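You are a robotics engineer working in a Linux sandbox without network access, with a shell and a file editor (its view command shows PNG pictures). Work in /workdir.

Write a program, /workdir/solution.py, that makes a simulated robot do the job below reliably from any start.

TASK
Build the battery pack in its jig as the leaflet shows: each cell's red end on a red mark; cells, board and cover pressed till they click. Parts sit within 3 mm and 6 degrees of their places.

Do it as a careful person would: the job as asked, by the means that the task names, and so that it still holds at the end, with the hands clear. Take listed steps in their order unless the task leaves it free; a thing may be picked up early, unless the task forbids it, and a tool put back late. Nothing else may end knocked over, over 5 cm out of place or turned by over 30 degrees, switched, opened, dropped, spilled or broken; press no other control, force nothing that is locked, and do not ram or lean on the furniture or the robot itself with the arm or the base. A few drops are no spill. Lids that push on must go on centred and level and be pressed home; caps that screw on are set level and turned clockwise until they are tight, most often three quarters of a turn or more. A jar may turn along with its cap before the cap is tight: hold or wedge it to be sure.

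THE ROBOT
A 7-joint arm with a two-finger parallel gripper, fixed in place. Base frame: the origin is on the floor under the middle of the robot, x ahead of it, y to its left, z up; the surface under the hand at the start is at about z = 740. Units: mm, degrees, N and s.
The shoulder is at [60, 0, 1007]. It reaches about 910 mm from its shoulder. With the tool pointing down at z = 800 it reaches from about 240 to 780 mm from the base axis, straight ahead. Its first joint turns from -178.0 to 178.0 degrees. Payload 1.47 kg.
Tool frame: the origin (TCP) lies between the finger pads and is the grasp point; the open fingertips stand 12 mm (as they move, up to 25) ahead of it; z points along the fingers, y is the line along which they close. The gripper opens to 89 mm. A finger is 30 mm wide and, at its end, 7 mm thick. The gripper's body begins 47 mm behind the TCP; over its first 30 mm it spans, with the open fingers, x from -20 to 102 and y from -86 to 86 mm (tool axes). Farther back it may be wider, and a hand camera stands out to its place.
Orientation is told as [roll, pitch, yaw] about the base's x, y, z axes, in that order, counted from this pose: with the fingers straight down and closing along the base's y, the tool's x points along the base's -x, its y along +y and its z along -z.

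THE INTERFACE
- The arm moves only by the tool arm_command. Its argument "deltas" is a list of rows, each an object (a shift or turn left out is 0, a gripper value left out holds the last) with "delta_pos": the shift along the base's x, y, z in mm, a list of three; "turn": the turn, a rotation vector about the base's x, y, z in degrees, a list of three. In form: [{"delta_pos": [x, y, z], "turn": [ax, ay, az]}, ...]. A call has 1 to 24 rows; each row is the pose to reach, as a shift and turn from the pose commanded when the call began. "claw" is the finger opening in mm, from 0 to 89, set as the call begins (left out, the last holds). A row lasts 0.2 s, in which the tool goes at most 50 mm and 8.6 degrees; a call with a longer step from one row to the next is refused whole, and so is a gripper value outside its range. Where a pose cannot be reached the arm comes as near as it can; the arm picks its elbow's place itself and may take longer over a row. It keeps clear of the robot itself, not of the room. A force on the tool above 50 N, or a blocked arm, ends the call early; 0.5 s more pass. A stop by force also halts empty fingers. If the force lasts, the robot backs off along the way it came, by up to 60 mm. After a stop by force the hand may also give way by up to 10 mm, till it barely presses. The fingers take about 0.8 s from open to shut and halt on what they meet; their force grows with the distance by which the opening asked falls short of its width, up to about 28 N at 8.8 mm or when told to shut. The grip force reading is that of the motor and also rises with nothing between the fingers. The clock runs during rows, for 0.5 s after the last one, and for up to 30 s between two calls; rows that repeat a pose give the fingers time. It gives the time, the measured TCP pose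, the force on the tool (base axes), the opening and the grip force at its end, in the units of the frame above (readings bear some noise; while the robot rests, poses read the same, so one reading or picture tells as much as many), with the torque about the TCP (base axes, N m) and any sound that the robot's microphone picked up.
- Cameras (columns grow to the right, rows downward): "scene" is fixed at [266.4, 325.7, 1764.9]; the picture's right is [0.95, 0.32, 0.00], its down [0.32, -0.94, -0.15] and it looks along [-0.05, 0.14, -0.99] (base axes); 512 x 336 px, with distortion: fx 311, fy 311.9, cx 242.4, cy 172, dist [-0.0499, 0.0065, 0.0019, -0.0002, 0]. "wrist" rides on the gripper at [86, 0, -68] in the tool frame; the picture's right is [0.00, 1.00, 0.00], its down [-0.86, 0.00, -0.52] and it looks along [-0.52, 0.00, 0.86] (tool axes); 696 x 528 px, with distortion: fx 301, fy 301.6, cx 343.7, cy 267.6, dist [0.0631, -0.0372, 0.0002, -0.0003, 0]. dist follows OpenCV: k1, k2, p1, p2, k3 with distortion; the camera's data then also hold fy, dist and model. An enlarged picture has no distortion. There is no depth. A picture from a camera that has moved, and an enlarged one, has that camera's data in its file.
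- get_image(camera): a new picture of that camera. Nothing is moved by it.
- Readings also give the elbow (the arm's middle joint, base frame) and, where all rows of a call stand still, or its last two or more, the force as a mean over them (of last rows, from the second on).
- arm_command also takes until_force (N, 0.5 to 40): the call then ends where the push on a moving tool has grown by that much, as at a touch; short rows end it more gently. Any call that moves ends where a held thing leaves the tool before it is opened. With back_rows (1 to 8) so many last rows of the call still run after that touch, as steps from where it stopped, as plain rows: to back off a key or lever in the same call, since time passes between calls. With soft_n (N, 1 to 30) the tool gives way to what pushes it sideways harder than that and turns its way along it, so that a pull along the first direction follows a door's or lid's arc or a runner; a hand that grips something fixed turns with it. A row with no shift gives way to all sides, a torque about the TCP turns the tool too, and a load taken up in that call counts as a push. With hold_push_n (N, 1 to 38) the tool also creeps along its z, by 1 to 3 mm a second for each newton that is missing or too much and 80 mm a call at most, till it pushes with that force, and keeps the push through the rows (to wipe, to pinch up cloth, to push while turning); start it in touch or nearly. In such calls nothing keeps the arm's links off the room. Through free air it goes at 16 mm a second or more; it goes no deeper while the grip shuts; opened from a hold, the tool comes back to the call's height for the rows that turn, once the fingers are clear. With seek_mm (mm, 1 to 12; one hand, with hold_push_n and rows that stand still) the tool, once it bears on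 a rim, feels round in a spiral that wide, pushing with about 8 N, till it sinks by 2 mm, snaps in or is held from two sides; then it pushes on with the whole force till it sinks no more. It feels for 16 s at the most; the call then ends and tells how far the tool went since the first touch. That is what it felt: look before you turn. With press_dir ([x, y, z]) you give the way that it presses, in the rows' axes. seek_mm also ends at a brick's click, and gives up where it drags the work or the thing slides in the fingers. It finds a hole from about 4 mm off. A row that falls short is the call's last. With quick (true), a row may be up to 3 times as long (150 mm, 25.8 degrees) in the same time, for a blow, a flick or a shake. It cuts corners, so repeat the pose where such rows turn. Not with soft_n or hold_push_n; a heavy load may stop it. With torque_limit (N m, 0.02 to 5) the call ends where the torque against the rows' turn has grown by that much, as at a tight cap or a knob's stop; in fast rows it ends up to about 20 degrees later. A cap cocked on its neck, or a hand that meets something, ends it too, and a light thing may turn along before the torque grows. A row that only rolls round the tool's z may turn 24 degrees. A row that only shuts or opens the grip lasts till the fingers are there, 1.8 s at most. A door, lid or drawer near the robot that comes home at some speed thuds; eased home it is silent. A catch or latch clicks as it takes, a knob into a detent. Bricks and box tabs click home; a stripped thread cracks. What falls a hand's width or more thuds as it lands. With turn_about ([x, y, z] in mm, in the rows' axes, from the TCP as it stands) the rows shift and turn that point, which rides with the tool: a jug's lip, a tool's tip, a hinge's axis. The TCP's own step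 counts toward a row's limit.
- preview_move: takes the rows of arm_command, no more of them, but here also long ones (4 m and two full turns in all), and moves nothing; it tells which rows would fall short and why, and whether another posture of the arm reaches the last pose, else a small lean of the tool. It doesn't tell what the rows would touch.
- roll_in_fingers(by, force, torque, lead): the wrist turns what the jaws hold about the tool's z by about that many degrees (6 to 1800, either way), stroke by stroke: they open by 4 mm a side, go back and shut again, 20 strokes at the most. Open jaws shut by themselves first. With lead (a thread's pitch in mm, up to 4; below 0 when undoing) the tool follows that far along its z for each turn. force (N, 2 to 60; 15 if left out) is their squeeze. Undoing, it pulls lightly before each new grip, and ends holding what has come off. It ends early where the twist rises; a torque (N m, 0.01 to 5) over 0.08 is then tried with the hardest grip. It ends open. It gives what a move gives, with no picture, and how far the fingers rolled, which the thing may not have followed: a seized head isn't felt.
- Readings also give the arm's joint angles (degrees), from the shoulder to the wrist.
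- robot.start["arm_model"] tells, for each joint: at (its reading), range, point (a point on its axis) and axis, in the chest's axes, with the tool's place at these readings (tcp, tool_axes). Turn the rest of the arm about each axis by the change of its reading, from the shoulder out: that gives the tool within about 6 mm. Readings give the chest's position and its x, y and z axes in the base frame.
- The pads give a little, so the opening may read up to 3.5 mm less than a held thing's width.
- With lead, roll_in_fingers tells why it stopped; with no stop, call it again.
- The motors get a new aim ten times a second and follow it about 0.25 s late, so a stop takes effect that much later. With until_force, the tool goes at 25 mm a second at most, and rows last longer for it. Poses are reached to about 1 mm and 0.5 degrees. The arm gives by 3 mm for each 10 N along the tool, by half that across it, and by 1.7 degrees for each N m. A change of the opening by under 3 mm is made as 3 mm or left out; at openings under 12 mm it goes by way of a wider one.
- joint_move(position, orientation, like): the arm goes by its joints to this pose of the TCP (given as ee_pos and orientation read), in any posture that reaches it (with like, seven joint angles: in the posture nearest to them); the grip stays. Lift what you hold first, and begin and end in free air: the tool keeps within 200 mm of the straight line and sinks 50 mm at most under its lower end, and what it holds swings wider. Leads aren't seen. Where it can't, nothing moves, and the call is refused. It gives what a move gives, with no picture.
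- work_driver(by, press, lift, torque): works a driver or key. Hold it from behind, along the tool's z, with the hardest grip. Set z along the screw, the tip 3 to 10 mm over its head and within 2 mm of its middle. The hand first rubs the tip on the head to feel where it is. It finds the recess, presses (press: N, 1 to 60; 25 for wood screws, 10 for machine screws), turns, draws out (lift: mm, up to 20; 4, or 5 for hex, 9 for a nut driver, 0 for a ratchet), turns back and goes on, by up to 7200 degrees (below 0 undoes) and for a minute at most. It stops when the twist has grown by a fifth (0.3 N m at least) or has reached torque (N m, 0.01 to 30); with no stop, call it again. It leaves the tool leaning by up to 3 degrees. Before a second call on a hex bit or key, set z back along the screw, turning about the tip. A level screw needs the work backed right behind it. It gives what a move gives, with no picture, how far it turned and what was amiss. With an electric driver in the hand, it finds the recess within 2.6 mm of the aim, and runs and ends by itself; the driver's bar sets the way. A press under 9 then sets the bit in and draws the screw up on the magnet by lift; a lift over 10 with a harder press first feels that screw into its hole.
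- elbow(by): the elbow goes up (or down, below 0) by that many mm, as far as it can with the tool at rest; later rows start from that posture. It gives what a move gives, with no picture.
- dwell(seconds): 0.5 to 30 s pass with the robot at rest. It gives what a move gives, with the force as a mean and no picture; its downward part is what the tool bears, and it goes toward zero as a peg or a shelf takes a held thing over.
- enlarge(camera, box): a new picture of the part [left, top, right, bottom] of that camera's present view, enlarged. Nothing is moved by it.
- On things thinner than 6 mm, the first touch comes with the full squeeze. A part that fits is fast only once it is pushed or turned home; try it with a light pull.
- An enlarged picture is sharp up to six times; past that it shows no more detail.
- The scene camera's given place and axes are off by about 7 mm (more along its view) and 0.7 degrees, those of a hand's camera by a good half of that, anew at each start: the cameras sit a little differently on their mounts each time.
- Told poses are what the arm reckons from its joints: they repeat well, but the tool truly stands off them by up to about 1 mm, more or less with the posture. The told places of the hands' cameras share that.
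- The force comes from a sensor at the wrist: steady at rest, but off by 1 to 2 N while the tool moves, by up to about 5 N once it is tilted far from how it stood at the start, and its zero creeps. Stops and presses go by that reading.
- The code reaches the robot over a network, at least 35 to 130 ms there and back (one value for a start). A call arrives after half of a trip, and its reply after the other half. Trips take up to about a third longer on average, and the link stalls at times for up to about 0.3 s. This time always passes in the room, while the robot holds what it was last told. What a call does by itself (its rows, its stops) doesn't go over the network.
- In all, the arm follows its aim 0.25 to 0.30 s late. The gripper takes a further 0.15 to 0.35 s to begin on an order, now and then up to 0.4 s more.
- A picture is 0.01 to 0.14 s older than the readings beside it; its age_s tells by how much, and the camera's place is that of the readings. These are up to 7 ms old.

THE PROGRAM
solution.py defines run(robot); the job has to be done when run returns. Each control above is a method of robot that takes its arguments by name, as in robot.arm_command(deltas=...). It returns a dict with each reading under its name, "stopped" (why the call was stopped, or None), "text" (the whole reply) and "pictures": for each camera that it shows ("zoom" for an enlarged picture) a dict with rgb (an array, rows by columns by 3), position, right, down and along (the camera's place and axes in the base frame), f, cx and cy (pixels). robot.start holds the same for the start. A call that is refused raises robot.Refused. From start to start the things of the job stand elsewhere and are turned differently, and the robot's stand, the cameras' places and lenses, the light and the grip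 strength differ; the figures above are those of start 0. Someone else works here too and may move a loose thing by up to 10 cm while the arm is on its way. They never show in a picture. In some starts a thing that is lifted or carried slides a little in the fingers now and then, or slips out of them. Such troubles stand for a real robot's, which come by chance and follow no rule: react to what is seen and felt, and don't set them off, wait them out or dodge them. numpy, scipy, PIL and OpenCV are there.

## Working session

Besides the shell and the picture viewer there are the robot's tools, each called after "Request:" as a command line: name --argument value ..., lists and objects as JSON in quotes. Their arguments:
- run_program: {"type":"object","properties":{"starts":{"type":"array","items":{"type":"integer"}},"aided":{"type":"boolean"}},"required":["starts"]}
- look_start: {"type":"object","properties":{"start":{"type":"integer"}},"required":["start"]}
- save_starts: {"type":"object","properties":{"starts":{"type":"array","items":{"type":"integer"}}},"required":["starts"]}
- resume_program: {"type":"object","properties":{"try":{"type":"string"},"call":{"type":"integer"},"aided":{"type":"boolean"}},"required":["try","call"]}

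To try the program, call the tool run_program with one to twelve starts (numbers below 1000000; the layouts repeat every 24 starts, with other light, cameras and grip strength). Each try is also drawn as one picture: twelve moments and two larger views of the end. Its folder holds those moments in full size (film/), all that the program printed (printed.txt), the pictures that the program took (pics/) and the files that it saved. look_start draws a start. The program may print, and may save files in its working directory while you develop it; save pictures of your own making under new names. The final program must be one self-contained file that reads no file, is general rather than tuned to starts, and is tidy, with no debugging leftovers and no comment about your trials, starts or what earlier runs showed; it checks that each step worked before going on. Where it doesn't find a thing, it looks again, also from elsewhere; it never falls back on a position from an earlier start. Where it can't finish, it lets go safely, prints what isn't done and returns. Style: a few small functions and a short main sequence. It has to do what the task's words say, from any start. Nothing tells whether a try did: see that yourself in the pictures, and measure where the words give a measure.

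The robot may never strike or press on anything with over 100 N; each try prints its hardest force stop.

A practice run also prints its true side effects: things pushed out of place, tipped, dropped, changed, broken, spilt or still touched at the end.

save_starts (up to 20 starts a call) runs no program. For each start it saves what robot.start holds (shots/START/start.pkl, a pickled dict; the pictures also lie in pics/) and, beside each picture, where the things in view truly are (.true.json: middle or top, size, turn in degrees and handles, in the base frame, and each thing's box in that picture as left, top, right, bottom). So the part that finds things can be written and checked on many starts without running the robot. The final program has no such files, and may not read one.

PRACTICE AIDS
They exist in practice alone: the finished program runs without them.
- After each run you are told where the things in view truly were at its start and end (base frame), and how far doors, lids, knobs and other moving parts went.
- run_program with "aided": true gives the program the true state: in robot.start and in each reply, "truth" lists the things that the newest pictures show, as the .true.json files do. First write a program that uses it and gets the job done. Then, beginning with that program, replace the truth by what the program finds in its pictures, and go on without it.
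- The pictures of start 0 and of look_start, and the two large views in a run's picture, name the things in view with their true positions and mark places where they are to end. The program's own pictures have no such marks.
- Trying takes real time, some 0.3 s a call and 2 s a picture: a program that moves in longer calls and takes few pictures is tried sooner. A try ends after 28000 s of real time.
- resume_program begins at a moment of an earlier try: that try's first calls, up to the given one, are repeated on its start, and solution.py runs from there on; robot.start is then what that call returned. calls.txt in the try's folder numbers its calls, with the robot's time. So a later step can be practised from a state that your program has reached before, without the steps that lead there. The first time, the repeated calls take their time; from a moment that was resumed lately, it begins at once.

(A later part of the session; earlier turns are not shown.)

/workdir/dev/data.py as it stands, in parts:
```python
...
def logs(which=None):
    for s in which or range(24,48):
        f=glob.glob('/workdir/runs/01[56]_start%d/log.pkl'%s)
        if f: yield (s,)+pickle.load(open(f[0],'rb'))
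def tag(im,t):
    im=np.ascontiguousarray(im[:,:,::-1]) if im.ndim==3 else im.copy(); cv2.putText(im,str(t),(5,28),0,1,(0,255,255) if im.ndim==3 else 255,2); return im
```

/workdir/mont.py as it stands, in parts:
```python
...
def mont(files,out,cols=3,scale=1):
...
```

```bash
cd /workdir && cat src/c_view.py
```

```text
# ---------------------------------------------------------------- seeing

class View:
    """A picture with its camera; mount is the correction to the camera's told pose."""

    def __init__(self, picture, mount=np.eye(4), mat=MAT, cover=()):
        self.rgb = cv2.GaussianBlur(np.float32(picture["rgb"]), (0, 0), 0.9)
        self.focal, self.centre = picture["f"], np.array([picture["cx"], picture["cy"]])
        self.distortion = picture.get("dist", [0, 0])[:2]
        self.told = shift(*picture["position"])
        self.told[:3, :3] = np.transpose([picture["right"], picture["down"], picture["along"]])
        self.camera, self.mat, self.maps = self.told @ mount, mat, {}
        self.hidden = np.zeros(self.rgb.shape[:2], np.uint8)
        for corners in cover:
            cv2.fillConvexPoly(self.hidden, cv2.convexHull(np.int32(self.project(corners))), 1)

    def project(self, points):
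        local = (np.asarray(points, float) - self.camera[:3, 3]) @ self.camera[:3, :3]
        flat = local[..., :2] / np.maximum(local[..., 2:], 1)
        radius = np.minimum((flat ** 2).sum(-1, keepdims=True), 2)
        return flat * (1 + self.distortion[0] * radius + self.distortion[1] * radius ** 2) * self.focal + self.centre

    def colour(self, name):
        """How well each pixel has this colour, from 0 to 1; NaN where the hand is in the way."""
        if name not in self.maps:
            red, green, blue = np.moveaxis(np.log(self.rgb + 4) - self.mat + MAT, -1, 0)
            values = red - green, blue - green, (red + green + blue) / 3 - MAT.mean()
            inside = np.min([np.minimum(v - low, high - v) for v, (low, high) in zip(values, COLOURS[name])], axis=0)
            self.maps[name] = np.float32(np.where(self.hidden, np.nan, np.clip(inside / 0.12 + 0.5, 0, 1)))
        return self.maps[name]

    def mat_pixels(self):
        red, green, blue = np.moveaxis(np.log(cv2.blur(self.rgb, (3, 3)) + 8), -1, 0)
        greenness = green - (red + blue) / 2
        return (greenness > np.percentile(greenness, 25) + 0.11) & (green - red > 0.03) & (green > 3.6)


def sample(image, pixels):
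    """The image's values at these pixels; NaN outside it."""
    pixels = np.float32(np.clip(pixels, -9, 9999))
    return cv2.remap(np.float32(image), pixels[..., 0], pixels[..., 1], cv2.INTER_LINEAR, borderValue=(np.nan,) * 3)


def ground(frame, size, step, height=0.0):
    """A grid of points round the frame's origin."""
    x, y = np.meshgrid(*(np.arange(-(half // step), half // step + 1) * step for half in size))
    return carry(frame, np.dstack([x, y, np.full(x.shape, float(height))]))


def find_mat(view):
    """The bench's frame (origin at the mat's front right corner, y to the back) and the mat's width."""
    points = ground(shift(z=BENCH_Z), (1000, 1000), 3)
    mask = cv2.morphologyEx(np.uint8(sample(view.mat_pixels(), view.project(points)) > 0.5), cv2.MORPH_OPEN,
                            np.ones((3, 3)))
    count, labels, stats, _ = cv2.connectedComponentsWithStats(cv2.dilate(mask, np.ones((19, 19))))
    if count < 2 or stats[1:, 4].max() < 5000:
        raise Trouble("the mat is not in sight")
    mat = points[(labels == 1 + stats[1:, 4].argmax()) & (mask > 0)]
    middle, _, angle = cv2.minAreaRect(np.float32(mat[:, :2]))
    outward = np.degrees(np.arctan2(middle[1], middle[0]))
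    yaw = min(angle + 90 * np.arange(4), key=lambda a: abs(wrap(a + 80 - outward)))
    (left, front), (right, _) = np.percentile(carry(pose(yaw=-yaw), mat)[:, :2], [0.3, 99.7], axis=0)
    return pose(yaw=yaw) @ shift(right, front, BENCH_Z), right - left


def stencil(bodies, yaw, step, radius):
    """Weights that add up what lies in the bodies' footprints and take off what lies just around them."""
    inside = np.zeros((2 * radius + 1,) * 2, np.uint8)
    for corners in bodies:
        outline = cv2.convexHull(np.int32((carry(pose(yaw=yaw), corners)[:, :2] / step + radius) * 16))
        cv2.fillConvexPoly(inside, outline, 1, shift=4)
    ring = cv2.dilate(inside, np.ones((5, 5))) - inside
    inside -= cv2.erode(inside, np.ones((9, 9)), borderValue=0)
    return np.float32(inside / inside.sum() - ring / ring.sum())


def search(views, model, frame, size, yaws=None, step=2.0):
    """Level poses of the model within size of the frame's origin with their scores (up to 1), best first."""
    radius = int(np.linalg.norm(model.corners[:, :2], axis=1).max() / step) + 4
    padded = [half + radius * step for half in size]
    layers = []
    for colour in model.cues:
        bodies = [corners for name, corners in model.look if name == colour and np.ptp(corners, axis=0).max() > 8.5]
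        points = ground(frame, padded, step, (bodies[0][:, 2].mean() + bodies[0][:, 2].max()) / 2)
        seen = np.ma.masked_invalid([sample(view.colour(colour), view.project(points)) for view in views])
        layers.append((bodies, np.float32(seen.mean(axis=0).filled(0.4))))
    low, high = yaws or (-180, 180)
    angles = np.linspace(low, high, int((high - low) * radius / 100) + 2)
    best = best_yaw = -9
    for yaw in angles:
        score = np.prod([cv2.matchTemplate(image, stencil(bodies, yaw, step, radius), cv2.TM_CCORR).clip(0)
                         for bodies, image in layers], axis=0) ** (1 / len(layers))
        best, best_yaw = np.maximum(best, score), np.where(score > best, yaw, best_yaw)
    rows, columns = np.nonzero((best == cv2.dilate(np.float32(best), np.ones((9, 9)))) & (best > 0.15))
    centre = (np.array(best.shape) - 1) / 2
    found = [(best[i, j], frame @ pose(((j - centre[1]) * step, (i - centre[0]) * step, 0), best_yaw[i, j]))
             for i, j in zip(rows, columns)]
    return sorted(found, key=lambda item: -item[0])[:30]


def blocked(points, eye, faces):
    """Which points the convex body with these faces hides from the eye."""
    gap, rate = points @ faces[:, :3].T + faces[:, 3] + 0.05, (eye - points) @ faces[:, :3].T
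    with np.errstate(divide="ignore", invalid="ignore"):
        at = -gap / rate
    return np.where(rate < 0, at, 0).max(axis=1).clip(0) < np.where(rate >= 0, at, 1).min(axis=1)


def outline(view, model, where):
    """Points of the model on the outlines of its bodies, their outward normals in the picture, and their colours."""
    points, normals, colours = [], [], []
    for colour, corners in model.look:
        if colour:
            pixels = view.project(carry(where, corners))
            order = cv2.convexHull(np.float32(pixels), returnPoints=False)[:, 0]
            for i, j in zip(order, np.roll(order, -1)):
                length = np.linalg.norm(corners[j] - corners[i])
                count = int(np.clip(length / 1.5, 1, 20 + length / 8))
                along = pixels[j] - pixels[i]
                points += [corners[i] + (corners[j] - corners[i]) * (k + 0.5) / count for k in range(count)]
                normals += [np.array([along[1], -along[0]]) / max(np.linalg.norm(along), 1e-9)] * count
                colours += [colour] * count
    points, eye = np.array(points), carry(inverse(where), view.camera[:3, 3])
    seen = np.ones(len(points), bool)
    for (_, corners), faces in zip(model.look, model.faces):
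        if faces is not None and corners is not WALLS[1]:
            seen &= ~blocked(points, eye, faces)
    return points[seen], np.array(normals)[seen], np.array(colours)[seen]


def edges(view, model, where, reach):
    """For each outline point in sight: the point, its normal, the edge found within reach (NaN if none), mm a pixel."""
    points, normals, colours = outline(view, model, where)
    placed = carry(where, points)
    scale = (placed - view.camera[:3, 3]) @ view.camera[:3, 2] / view.focal
    pixels, half = view.project(placed), int(max(reach / np.median(np.abs(scale)), 2)) + 3
    track = pixels[:, None] + np.arange(-half, half + 1)[:, None] * normals[:, None]
    own = np.zeros(track.shape[:2])
    for colour in set(colours):
        own[colours == colour] = sample(view.colour(colour), track[colours == colour])
    rgb = sample(view.rgb, track)
    slope = np.nan_to_num(np.linalg.norm(rgb[:, 2:] - rgb[:, :-2], axis=2))
    change = np.nan_to_num(np.maximum(own[:, :-6], own[:, 1:-5]) - np.minimum(own[:, 6:], own[:, 5:-1]))
    peak = (slope[:, 2:-2] >= slope[:, 1:-3]) & (slope[:, 2:-2] >= slope[:, 3:-1])
    score = slope[:, 2:-2] * change * (change > 0.3) * peak * (1 - 0.5 * np.linspace(-1, 1, change.shape[1]) ** 2)
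    best, each = score.argmax(axis=1), np.arange(len(points))
    before, at, after = (slope[each, best + k] for k in (1, 2, 3))
    offset = best + 3 - half + 0.5 * (after - before) / np.maximum(2 * at - before - after, 1e-6)
    found = np.where(score[each, best, None] > 2, pixels + offset[:, None] * normals, np.nan)
    seen = ~np.isnan(own[:, half - 3] + own[:, half + 3])
    return points[seen], normals[seen], found[seen], scale[seen]


def nudge(values):
    """A small change of pose: a shift and a rotation vector."""
    return pose(values[:3], lean=values[3:6])


def fit(views, model, guess, freedom, reaches=(4, 2, 1, 0.7)):
    """The pose that lays the model's outlines on the edges seen, and the share of its outlines that were found.

    freedom tells how far the thing may be from the guess along and about its own axes.
    """
    values, freedom, misses = np.zeros(6), np.array(freedom, float), np.zeros(0)
    for reach in reaches:
        matches = [(view, *edges(view, model, guess @ nudge(values), reach)) for view in views]

        def offsets(trial):
            where = guess @ nudge(trial)
            return np.concatenate([((view.project(carry(where, points)) - found) * normals).sum(1)
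                                   / np.maximum(1, 0.2 / scale) for view, points, normals, found, scale in matches])

        if np.isfinite(offsets(values)).sum() < 12:
            return guess, 0.0
        for _ in range(6):
            misses = offsets(values)
            good = np.isfinite(misses)
            slopes = np.transpose([(offsets(values + 0.01 * unit) - misses)[good] / 0.01 for unit in np.eye(6)])
            weights = 0.15 / (1 + (misses[good] / (1.2 * reach)) ** 2) ** 2
            values = values - np.linalg.solve(slopes.T * weights @ slopes + np.diag(freedom ** -2),
                                              slopes.T * weights @ misses[good] + values / freedom ** 2)
    return guess @ nudge(values), np.sum(np.abs(misses) < 2) / max(len(misses), 40)


def calibrate(sightings, guess):
    """The correction to the camera's mount that makes the views agree on the shell, its pose, and the misfit."""
    spots = np.array([corners.mean(axis=0) for _, corners in MARKS])
    in_camera = [carry(inverse(view.camera) @ where, spots) for view, where in sightings]

    def misses(values):
        placed = carry(guess @ pose(values[6:9], values[9]), spots)
        errors = []
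        for (view, _), seen in zip(sightings, in_camera):
            local = carry(inverse(view.told @ nudge(values)), placed)
            errors.append((local[:, :2] / local[:, 2:] * seen[:, 2:] - seen[:, :2]).ravel())
        return np.concatenate(errors + [values[:6] * [0.03, 0.03, 0.03, 0.2, 0.2, 0.2], [values[8] * 0.5]])

    result = least_squares(misses, np.zeros(10), loss="soft_l1", f_scale=0.3)
    return nudge(result.x), guess @ pose(result.x[6:9], result.x[9]), np.sqrt(np.mean(result.fun[:-7] ** 2))
```

```bash
cd /workdir && cat dev/collect.py dev/data.py dev/t_cal.py dev/t_sur.py dev/t_near.py dev/t_res.py mont.py dev/truths.py dev/showlog.py; ls runs shots | head -80
```

```text
import pickle
def run(robot):
    arm=Arm(robot); log={}; truth={}
    def note(r):
        for t in (r.get('truth') or []) if not isinstance(r.get('truth'),dict) else r['truth'].get('things',[]):
            if 'size' in t: truth[(t['name'],tuple(np.round(np.array(t['centre'][:2])/12)))]=t
    def shot(tag,pts):
        told=arm.tool@shift(86,0,-68); told[:3,:3]=arm.tool[:3,:3]@np.array([[0,1,0],[-.857,0,-.515],[-.515,0,.857]]).T
        c=carry(inverse(told),pts); uv=c[:,:2]/c[:,2:]*301+[348,264]
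        mid=(uv.max(0)+uv.min(0))/2; half=max(((uv.max(0)-uv.min(0))/2/[348,264]).max(),1/6); half=min(half,1)*np.array([348,264])
        mid=np.clip(mid,half,np.array([696,528])-half)
        r=robot.enlarge(camera='wrist',box=[int(b) for b in np.r_[mid-half,mid+half]]); note(r)
        log[tag]=(r['pictures']['zoom'],{k:v for k,v in arm.reading.items() if k not in('pictures','truth','text')})
    def box(T,x,y): return carry(T,[[i*x,j*y,0] for i in(-1,1) for j in(-1,1)])
    note(robot.start)
    bench,width=find_mat(View(robot.start['pictures']['scene']))
    pass
    over=bench@pose((0,200,380),-90,(10,0,0))@DOWNWARD
    g=arm.aim.copy(); g[:3,3]=carry(bench,(0,170,340)); arm.move(g)
    arm.unwind(g@inverse(g)@bench@pose((0,170,340),-90)@DOWNWARD); pass
    arm.move(over,settle=2); pass
    r=robot.get_image(camera='wrist'); note(r); log['wide']=(r['pictures']['wrist'],dict(ee_pos=arm.reading['ee_pos'],orientation=arm.reading['orientation'],gripper_width=arm.opening))
    bench,width=find_mat(View(r['pictures']['wrist'])); pass
    shot('over',box(bench@shift(0,200,0),365,230))
    arm.move(bench@pose((0,300,350),-90,(22,0,0))@DOWNWARD,settle=2); shot('back',box(bench@shift(0,370,0),365,230))
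    T=lambda n:[pose(t['centre'],t['yaw']) for (k,_),t in truth.items() if k==n]
    by=split(bench)[1]
    def hover(P,yaw,h,lean=(0,0,0)):
        p=carry(inverse(bench),P); p[0]=min(p[0],width/2-130); p[1]=min(p[1],350); p=carry(bench,p)
        d=p[:2]-SHOULDER[:2]; p[:2]=SHOULDER[:2]+d*min(1,670/np.linalg.norm(d))
        arm.move(pose((p[0],p[1],h),yaw,lean)@DOWNWARD,settle=2)
    S=T('battery shell')[0]; sy=split(S)[1]; C=S@shift(21,0,-9)
    for k,(yaw,h,lean) in enumerate([(-90,930,(15,0,0)),(-180,850,(0,0,0)),(-90,840,(0,0,0)),(0,850,(0,0,0))]):
        hover(C[:3,3],sy+yaw,h,S[:3,:3]@lean); shot('cal%d'%k,box(C,90,35))
    V=T('battery cover')[0]; hover(V[:3,3],split(V)[1],880); shot('cover',box(V@shift(z=7),125,40))
    J=T('battery jig')[0]; jy=by+wrap(2*(split(J)[1]-by))/2; hover(carry(pose(J[:3,3],jy),(-35,0,0)),jy,900); shot('jig',box(J,140,60))
    pl=T('contact plate'); P=T('plate tray')[0] if T('plate tray') else pose(np.mean([p[:3,3] for p in pl],0),split(pl[0])[1])@shift(0,-32.5,0); py=by+wrap(2*(split(P)[1]-by))/2
    hover(carry(pose(P[:3,3],py),(-45,30,0)),py,870); shot('ptray',box(P,105,90))
    pl=sorted(T('contact plate'),key=lambda t:carry(inverse(bench),t[:3,3])[0])
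    for k in (0,-1): hover(pl[k][:3,3],py,810); shot('plate%d'%k,box(pl[k],35,40))
    for k,c in enumerate(T('lithium cell')+T('protection board')):
        cy=split(c)[1]; yaw=by-25+wrap(4*(cy-by+25))/4
        hover(c[:3,3],yaw,850); shot('cell%d'%k if k<len(T('lithium cell')) else 'board',box(c,85,60))
    pickle.dump((log,list(truth.values()),bench,width),open('log.pkl','wb'))
import sys,glob,pickle,os; sys.path.insert(0,'/workdir')
from mont import mont
import numpy as np, cv2
np.set_printoptions(precision=2,suppress=True,linewidth=200)
def source(files=None):
    g={}
    for f in files or sorted(glob.glob('/workdir/src/*.py')): exec(compile(open(f).read(),f,'exec'),g)
    return g
def logs(which=None):
    for s in which or range(24,48):
        f=glob.glob('/workdir/runs/01[56]_start%d/log.pkl'%s)
        if f: yield (s,)+pickle.load(open(f[0],'rb'))
def tag(im,t):
    im=np.ascontiguousarray(im[:,:,::-1]) if im.ndim==3 else im.copy(); cv2.putText(im,str(t),(5,28),0,1,(0,255,255) if im.ndim==3 else 255,2); return im
import sys,time; sys.path.insert(0,'/workdir/dev')
from data import *
globals().update(source())
def toolof(r):
    T=shift(*r['ee_pos']); T[:3,:3]=Rotation.from_euler('xyz',r['orientation'],degrees=True).as_matrix(); return T@DOWNWARD
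def mk(e,mount=np.eye(4),mat=MAT):
    T=toolof(e[1]); return View(e[0],mount,mat,[carry(T,c) for _,c in hand(e[1]['gripper_width'],0.8)])
def matof(L):
    v=View(L['over'][0]); return np.median(np.log(v.rgb+4)[v.mat_pixels()],axis=0)
def draw(v,items,reach=1):
    im=np.clip(v.rgb*1.3,0,255).astype(np.uint8); im[v.hidden>0]//=2; im[v.hidden>0,2]+=50
    for model,where in items:
        P,n,f,sc=edges(v,model,where,reach); px=v.project(carry(where,P))
        for p,q in zip(px,f):
            ok=np.isfinite(q).all() and np.linalg.norm(p-q)<2
            cv2.circle(im,tuple(np.int32(p*16)),14,(255,255,0) if ok else (255,0,255),-1,16,4)
    return im
def tr(T,name,dz=0): return [pose(np.array(t['centre'])+[0,0,dz],t['yaw']) for t in T if t['name']==name]
def err(a,b): d=inverse(b)@a; p,y,l=split(d); return np.r_[p,l[:2],y]
if __name__=='__main__':
    out={};ims=[]
    for s,L,T,b,w in logs():
        t0=time.time(); mat=matof(L); ov=[mk(L[k],mat=mat) for k in('over','back')]
        bench,width=find_mat(View(L['wide'][0]))
        f=search(ov,SHELL,bench@shift(-width/2,240,4),(width/2,260)); t1=time.time()
        S=f[0][1]; sights=[];q=[]
        for k in range(4):
            v=mk(L['cal%d'%k],mat=mat); g=search([v],PRINT,S,(16,16),(-3,3),1.0)[0][1]
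            wh,sh=fit([v],PRINT,g,(5,5,5,1,1,2)); sights.append((v,wh)); q.append(sh)
        mount,S2,rms=calibrate(sights,S); out[s]=(mat,mount,S2,bench,width)
        print(s,'%.2f %.2f'%(f[0][0],f[1][0]),np.array(q),'rms %.2f'%rms,np.r_[mount[:3,3],rotation_between(np.eye(4),mount)],'err',err(S2,tr(T,'battery shell',-12)[0])[[0,1,2,5]],'w %.0f yaw %.1f t %.1f %.1f'%(width,split(bench)[1],t1-t0,time.time()-t1))
        if s in(24,35): ims+=[tag(draw(v,[(PRINT,wh)]),s) for v,wh in sights[1:]]
    pickle.dump(out,open('/workdir/dev/cal.pkl','wb')); mont(ims,'/workdir/pics/a.png',3,0.95)
from t_cal import *
CAL=pickle.load(open('/workdir/dev/cal.pkl','rb'))
NAMES=[(JIG,'battery jig',3,180),(COVER,'battery cover',-7,360),(CELL,'lithium cell',0,360),(BOARD,'protection board',-6.5,360),(SHELL_TRAY,'shell tray',-3,180),(CELL_TRAY,'cell tray',-7,180),(PLATE_TRAY,'plate tray',-6,180),(LEAFLET,'battery leaflet',-133,360)]
def e4(a,b,sym=360):
    d=inverse(b)@a; p,y,l=split(d); return np.r_[p,(y+sym/2)%sym-sym/2]
if __name__=='__main__':
    R={m.name:[] for m,*_ in NAMES}
    for s,L,T,b,w in logs():
        mat,mount,S,_,_=CAL[s]; ov=[mk(L[k],mount,mat) for k in('over','back')]
        bench,width=find_mat(View(L['wide'][0],mount)); t0=time.time()
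        for m,name,dz,sym in NAMES:
            tt=tr(T,name,dz)
            if not tt: continue
            if m is LEAFLET: f=search(ov,m,bench@shift(-width/2,480,0),(width/2,150),(-30,30),4)
            else: f=search(ov,m,bench@shift(-width/2,240,m.height),(width/2,270),(-90,90) if sym==180 else None,3 if 'tray' in m.name else 2)
            n=len(tt); nxt=f[n][0] if len(f)>n else 0
            for sc,wh in f[:n]:
                if m is not LEAFLET:
                    fr=(3,3,.4,.1,.4,3) if m is CELL else (3,3,1,.5,1,3) if m is BOARD else (3,3,.3,.1,.1,2)
                    wh,sh=fit(ov,m,wh,fr,(5,3,2))
                else: wh,sh=fit(ov,PAGE,wh,(40,5,.1,.5,.1,3),(50,25,8,4))
                tt=[t@shift(0,-96,0) for t in tt] if m is LEAFLET else tt; t=min(tt,key=lambda t:apart(t,wh)[0]); e=e4(wh,t,sym); R[m.name].append(np.r_[s,sc,nxt,sh,e])
    for k,v in R.items():
        v=np.array(v); med=np.median(v[:,4:],0)
        print(k,'score min %.2f med %.2f next max %.2f share min %.2f'%(v[:,1].min(),np.median(v[:,1]),v[:,2].max(),v[:,3].min()),'med',med,'sd',v[:,4:].std(0))
        bad=v[(np.abs(v[:,4:]-med)>[4.5,4.5,9,3.5]).any(1)|(v[:,1]<v[:,2]+.08)]
        if len(bad): print(bad[:8])
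    print(time.time()-t0)
from t_sur import *
import sys
rng=np.random.default_rng(0)
R={}; ims={}
for s,L,T,b,w in logs():
    mat,mount,S,_,_=CAL[s]
    cells=[t for t in T if t['name']=='lithium cell']; pl=sorted(tr(T,'contact plate',-8.7),key=lambda t:carry(inverse(b),t[:3,3])[0])
    jobs=[('cell%d'%k,CELL,pose(c['centre'],c['yaw'])) for k,c in enumerate(cells)]+[('board',BOARD,tr(T,'protection board',-6.5)[0]),('cover',COVER,tr(T,'battery cover',-7)[0]),('cover',SHELL,tr(T,'battery shell',-12)[0]),('jig',JIG,tr(T,'battery jig',3)[0]),('plate0',PLATE,pl[0]),('plate-1',PLATE,pl[-1])]
    for key,m,t in jobs:
        v=mk(L[key],mount,mat); t0=time.time()
        if m is PLATE:
            g=raised(t@pose(np.r_[rng.normal(0,1,2),0],rng.normal()*.5),744); wh,sh=fit([v],m,g,(3,3,.3,.3,.3,2)); sc=0
        else:
            g=raised(t@pose(np.r_[rng.normal(0,3,2),0],0),740+m.height)
            fr={CELL:(3,3,4,.1,8,3),BOARD:(4,4,6,8,8,3)}.get(m,(3,3,.3,.1,.1,2))
            f=search([v],m,g,(25,25),(-12,12),1.5); sc=f[0][0]
            wh,sh=fit([v],m,f[0][1],fr,(5,3,2,1,.7))
        e=err(wh,t); e[2]=wh[2,3]
        R.setdefault(m.name,[]).append(np.r_[s,sc,sh,e,t[2,3]]); ims.setdefault(m.name,[]).append((sh,tag(draw(v,[(m,wh)]),'%d %s %.2f'%(s,key,sh))))
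for k,v in R.items():
    v=np.array(v); v[:,5]-=v[:,9]; print(k,'score min %.2f share min %.2f med %.2f'%(v[:,1].min(),v[:,2].min(),np.median(v[:,2])),'med',np.median(v[:,3:9],0),'sd',v[:,3:9].std(0))
    if k in('cell','board'): print(v[(np.abs(v[:,5])>1.3)|(np.abs(v[:,6:9])>2.5).any(1)][:14])
pickle.dump(ims,open('/tmp/ims.pkl','wb'))
o=[]
for k in ims:
    a=sorted(ims[k],key=lambda x:x[0]); o+=[a[0][1],a[len(a)//2][1]]
mont(o,'/workdir/pics/a.png',4,.7)
from t_sur import *
R={}
def add(k,v):
    if np.isfinite(v).sum()>2: R.setdefault(k,[]).append(np.nanmedian(v))
def resid(v,m,wh):
    P,n,f,sc=edges(v,m,wh,.9); px=v.project(carry(wh,P)); return P,n,((f-px)*n).sum(1)*sc,px,sc
ims=[]
for s,L,T,b,w in logs():
    mat,mount,S,_,_=CAL[s]
    cells=[t for t in T if t['name']=='lithium cell']
    for k,c in enumerate(cells):
        if c['foot_top_z'] not in([740,758],[744,762]) and 0: continue
        v=mk(L['cell%d'%k],mount,mat); g=pose(np.array(c['centre'])+[0,0,.1],c['yaw'])
        wh,sh=fit([v],CELL,g,(3,3,.02,.02,.02,3),(3,2,1,.7)); P,n,r,px,sc=resid(v,CELL,wh)
        eye=carry(inverse(wh),v.camera[:3,3]); fl='tray' if c['centre'][2]>751 else 'mat'
        side=(np.abs(P[:,0])<32.4)&(np.abs(P[:,0]-22.5)>.01); vw='redside' if eye[0]>40 else 'tealside' if eye[0]<-40 else 'across'
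        add(('side',fl,vw,'+'),r[side&(P[:,1]*np.sign(eye[1])>0)]);add(('side',fl,vw,'-'),r[side&(P[:,1]*np.sign(eye[1])<0)])
        ax_=(v.project(carry(wh,P+[1,0,0]))-px); ax_=(ax_*n).sum(1)*sc; 
        for nm,x in(('redend',32.5),('junc',22.5),('tealend',-32.5)):
            m=(np.abs(P[:,0]-x)<.01)&(np.abs(ax_)>.45); add((nm,vw),r[m]/ax_[m])
        if s in(25,26) and k<4:
            im=draw(v,[(CELL,wh)]); c0=px.mean(0).astype(int); im=cv2.getRectSubPix(im,(300,300),tuple(map(float,c0))); ims.append(tag(cv2.resize(im,None,fx=1.6,fy=1.6),s))
    pl=sorted(tr(T,'contact plate',-8.7),key=lambda t:carry(inverse(b),t[:3,3])[0])
    for key,t in(('plate0',pl[0]),('plate-1',pl[-1])):
        v=mk(L[key],mount,mat); wh,sh=fit([v],PLATE,raised(t,744),(3,3,.02,.02,.02,2)); P,n,r,px,sc=resid(v,PLATE,wh)
        add('disc top',r[P[:,2]>12]); add('disc out',r[np.abs(P[:,1])>20.3]); add('disc in',r[np.abs(P[:,1])<12.7]); add('plate share',np.ones(3)*sh); add('plate dx',np.ones(3)*err(wh,t)[0])
    for key,m,t in(('cover',SHELL,tr(T,'battery shell',-12)[0]),('cover',COVER,raised(tr(T,'battery cover')[0],744)),('jig',JIG,tr(T,'battery jig',3)[0]),('board',BOARD,tr(T,'protection board',-6)[0])):
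        if m is BOARD and t[2,3]>741: continue
        v=mk(L[key],mount,mat); wh,sh=fit([v],m,t,(3,3,.02,.02,.02,2),(3,2,1,.7)); 
        for bi,body in enumerate(m.look):
            P,n,r,px,sc=resid(v,m,wh) if bi==0 else (P,n,r,px,sc)
            lo,hi=body[1].min(0),body[1].max(0); own=((P>lo-.01)&(P<hi+.01)).all(1)
            for a in(0,1):
                d=(v.project(carry(wh,P+np.eye(3)[a]))-px); d=(d*n).sum(1)*sc
                for nm,e in(('lo',lo),('hi',hi)):
                    mm=own&(np.abs(P[:,a]-e[a])<.01)&(np.abs(d)>.3)
                    grp={SHELL:['mark']*6+['plusx','plusy']*6+['minus']*6+['walls'],BOARD:['s1','s2','conn','c1','c2','c3','c4']+['slot']*7}.get(m,range(9))[bi]
                    add((m.name,grp,'xy'[a],nm),r[mm]/d[mm])
for k in sorted(R,key=str):
    if not (len(k)==4 and k[0]!='side'): print(k,len(R[k]),'%.2f ±%.2f'%(np.median(R[k]),np.std(R[k])))
G={}
for k in R:
    if len(k)==4 and k[0]!='side': G.setdefault(k[:2],[]).append('%s%s %.2f±%.2f'%(k[2],k[3],np.median(R[k]),np.std(R[k])))
for k,v in G.items(): print(k,*v)
mont(ims,'/workdir/pics/a.png',4)
import sys,cv2,numpy as np
def mont(files,out,cols=3,scale=1):
    ims=[cv2.imread(f) if isinstance(f,str) else f for f in files]
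    h=max(i.shape[0] for i in ims); w=max(i.shape[1] for i in ims)
    rows=(len(ims)+cols-1)//cols
    M=np.zeros((rows*h,cols*w,3),np.uint8)
    for k,i in enumerate(ims):
        if i.ndim==2: i=cv2.cvtColor(i,cv2.COLOR_GRAY2BGR)
        M[k//cols*h:k//cols*h+i.shape[0],k%cols*w:k%cols*w+i.shape[1]]=i
        if isinstance(files[k],str): cv2.putText(M,files[k].split('/')[-1][:-4],(k%cols*w+3,k//cols*h+14),0,0.5,(0,255,255),1)
    if scale!=1: M=cv2.resize(M,None,fx=scale,fy=scale,interpolation=cv2.INTER_AREA if scale<1 else cv2.INTER_CUBIC)
    cv2.imwrite(out,M)
if __name__=='__main__':
    mont(sys.argv[4:],sys.argv[1],int(sys.argv[2]),float(sys.argv[3]))
import json
def truth(i):
    d={}
    for c in ('scene','wrist'):
        for t in json.load(open(f'/workdir/shots/{i}/pics/000_{c}.true.json'))['things']:
            if 'size' in t: d.setdefault((t['name'],tuple(t['centre'])),t)
    return [t for k,t in sorted(d.items())]
import sys,pickle,cv2; sys.path.insert(0,'/workdir')
from mont import mont
L=pickle.load(open(sys.argv[1]+'/log.pkl','rb')); ims=[]
if isinstance(L,tuple): L=L[0]
for k,v in L.items():
    im=v[0]['rgb'][:,:,::-1].copy(); cv2.putText(im,k,(5,25),0,0.9,(0,255,255),2); ims.append(im)
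mont(ims,'/workdir/pics/a.png',int(sys.argv[2]),float(sys.argv[3]))
runs:
003_start0
004_start0
005_start0
006_start0
007_start0
008_start0
009_start0
010_start0
011_start0
012_start0
013_start0
014_start0
014_start7
015_start24
015_start25
015_start26
015_start27
015_start28
015_start29
015_start30
015_start31
015_start32
015_start33
015_start34
015_start35
016_start36
016_start37
016_start38
016_start39
016_start40
016_start41
016_start42
016_start43
016_start44
016_start45
016_start46
016_start47

shots:
0
1
10
11
12
13
14
15
16
17
18
19
2
20
21
22
23
24
25
26
27
3
4
5
6
7
8
9
```

View /workdir/start0/pics/000_scene.png

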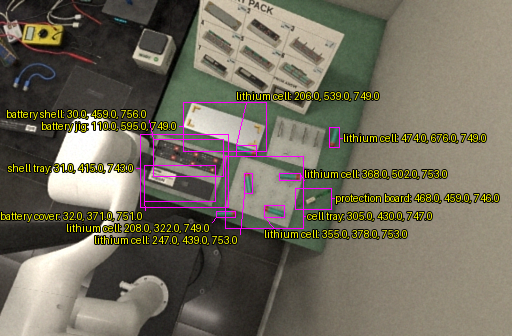

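```bash
cd /workdir && cat > dev/t_show.py <<'E'
from data import *
ims=[]
for s,L,T,b,w in logs([int(a) for a in sys.argv[2:]]):
    ims.append(tag(L[sys.argv[1]][0]['rgb'],s))
mont(ims,'/workdir/pics/a.png',3,0.95)
E
cd dev && python t_show.py over 24 25 26 27 29 30 31 32 33 && ls -la ../pics/a.png
```

```text
-rw-r--r-- 1 agent agent 3604302 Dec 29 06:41 ../pics/a.png
```

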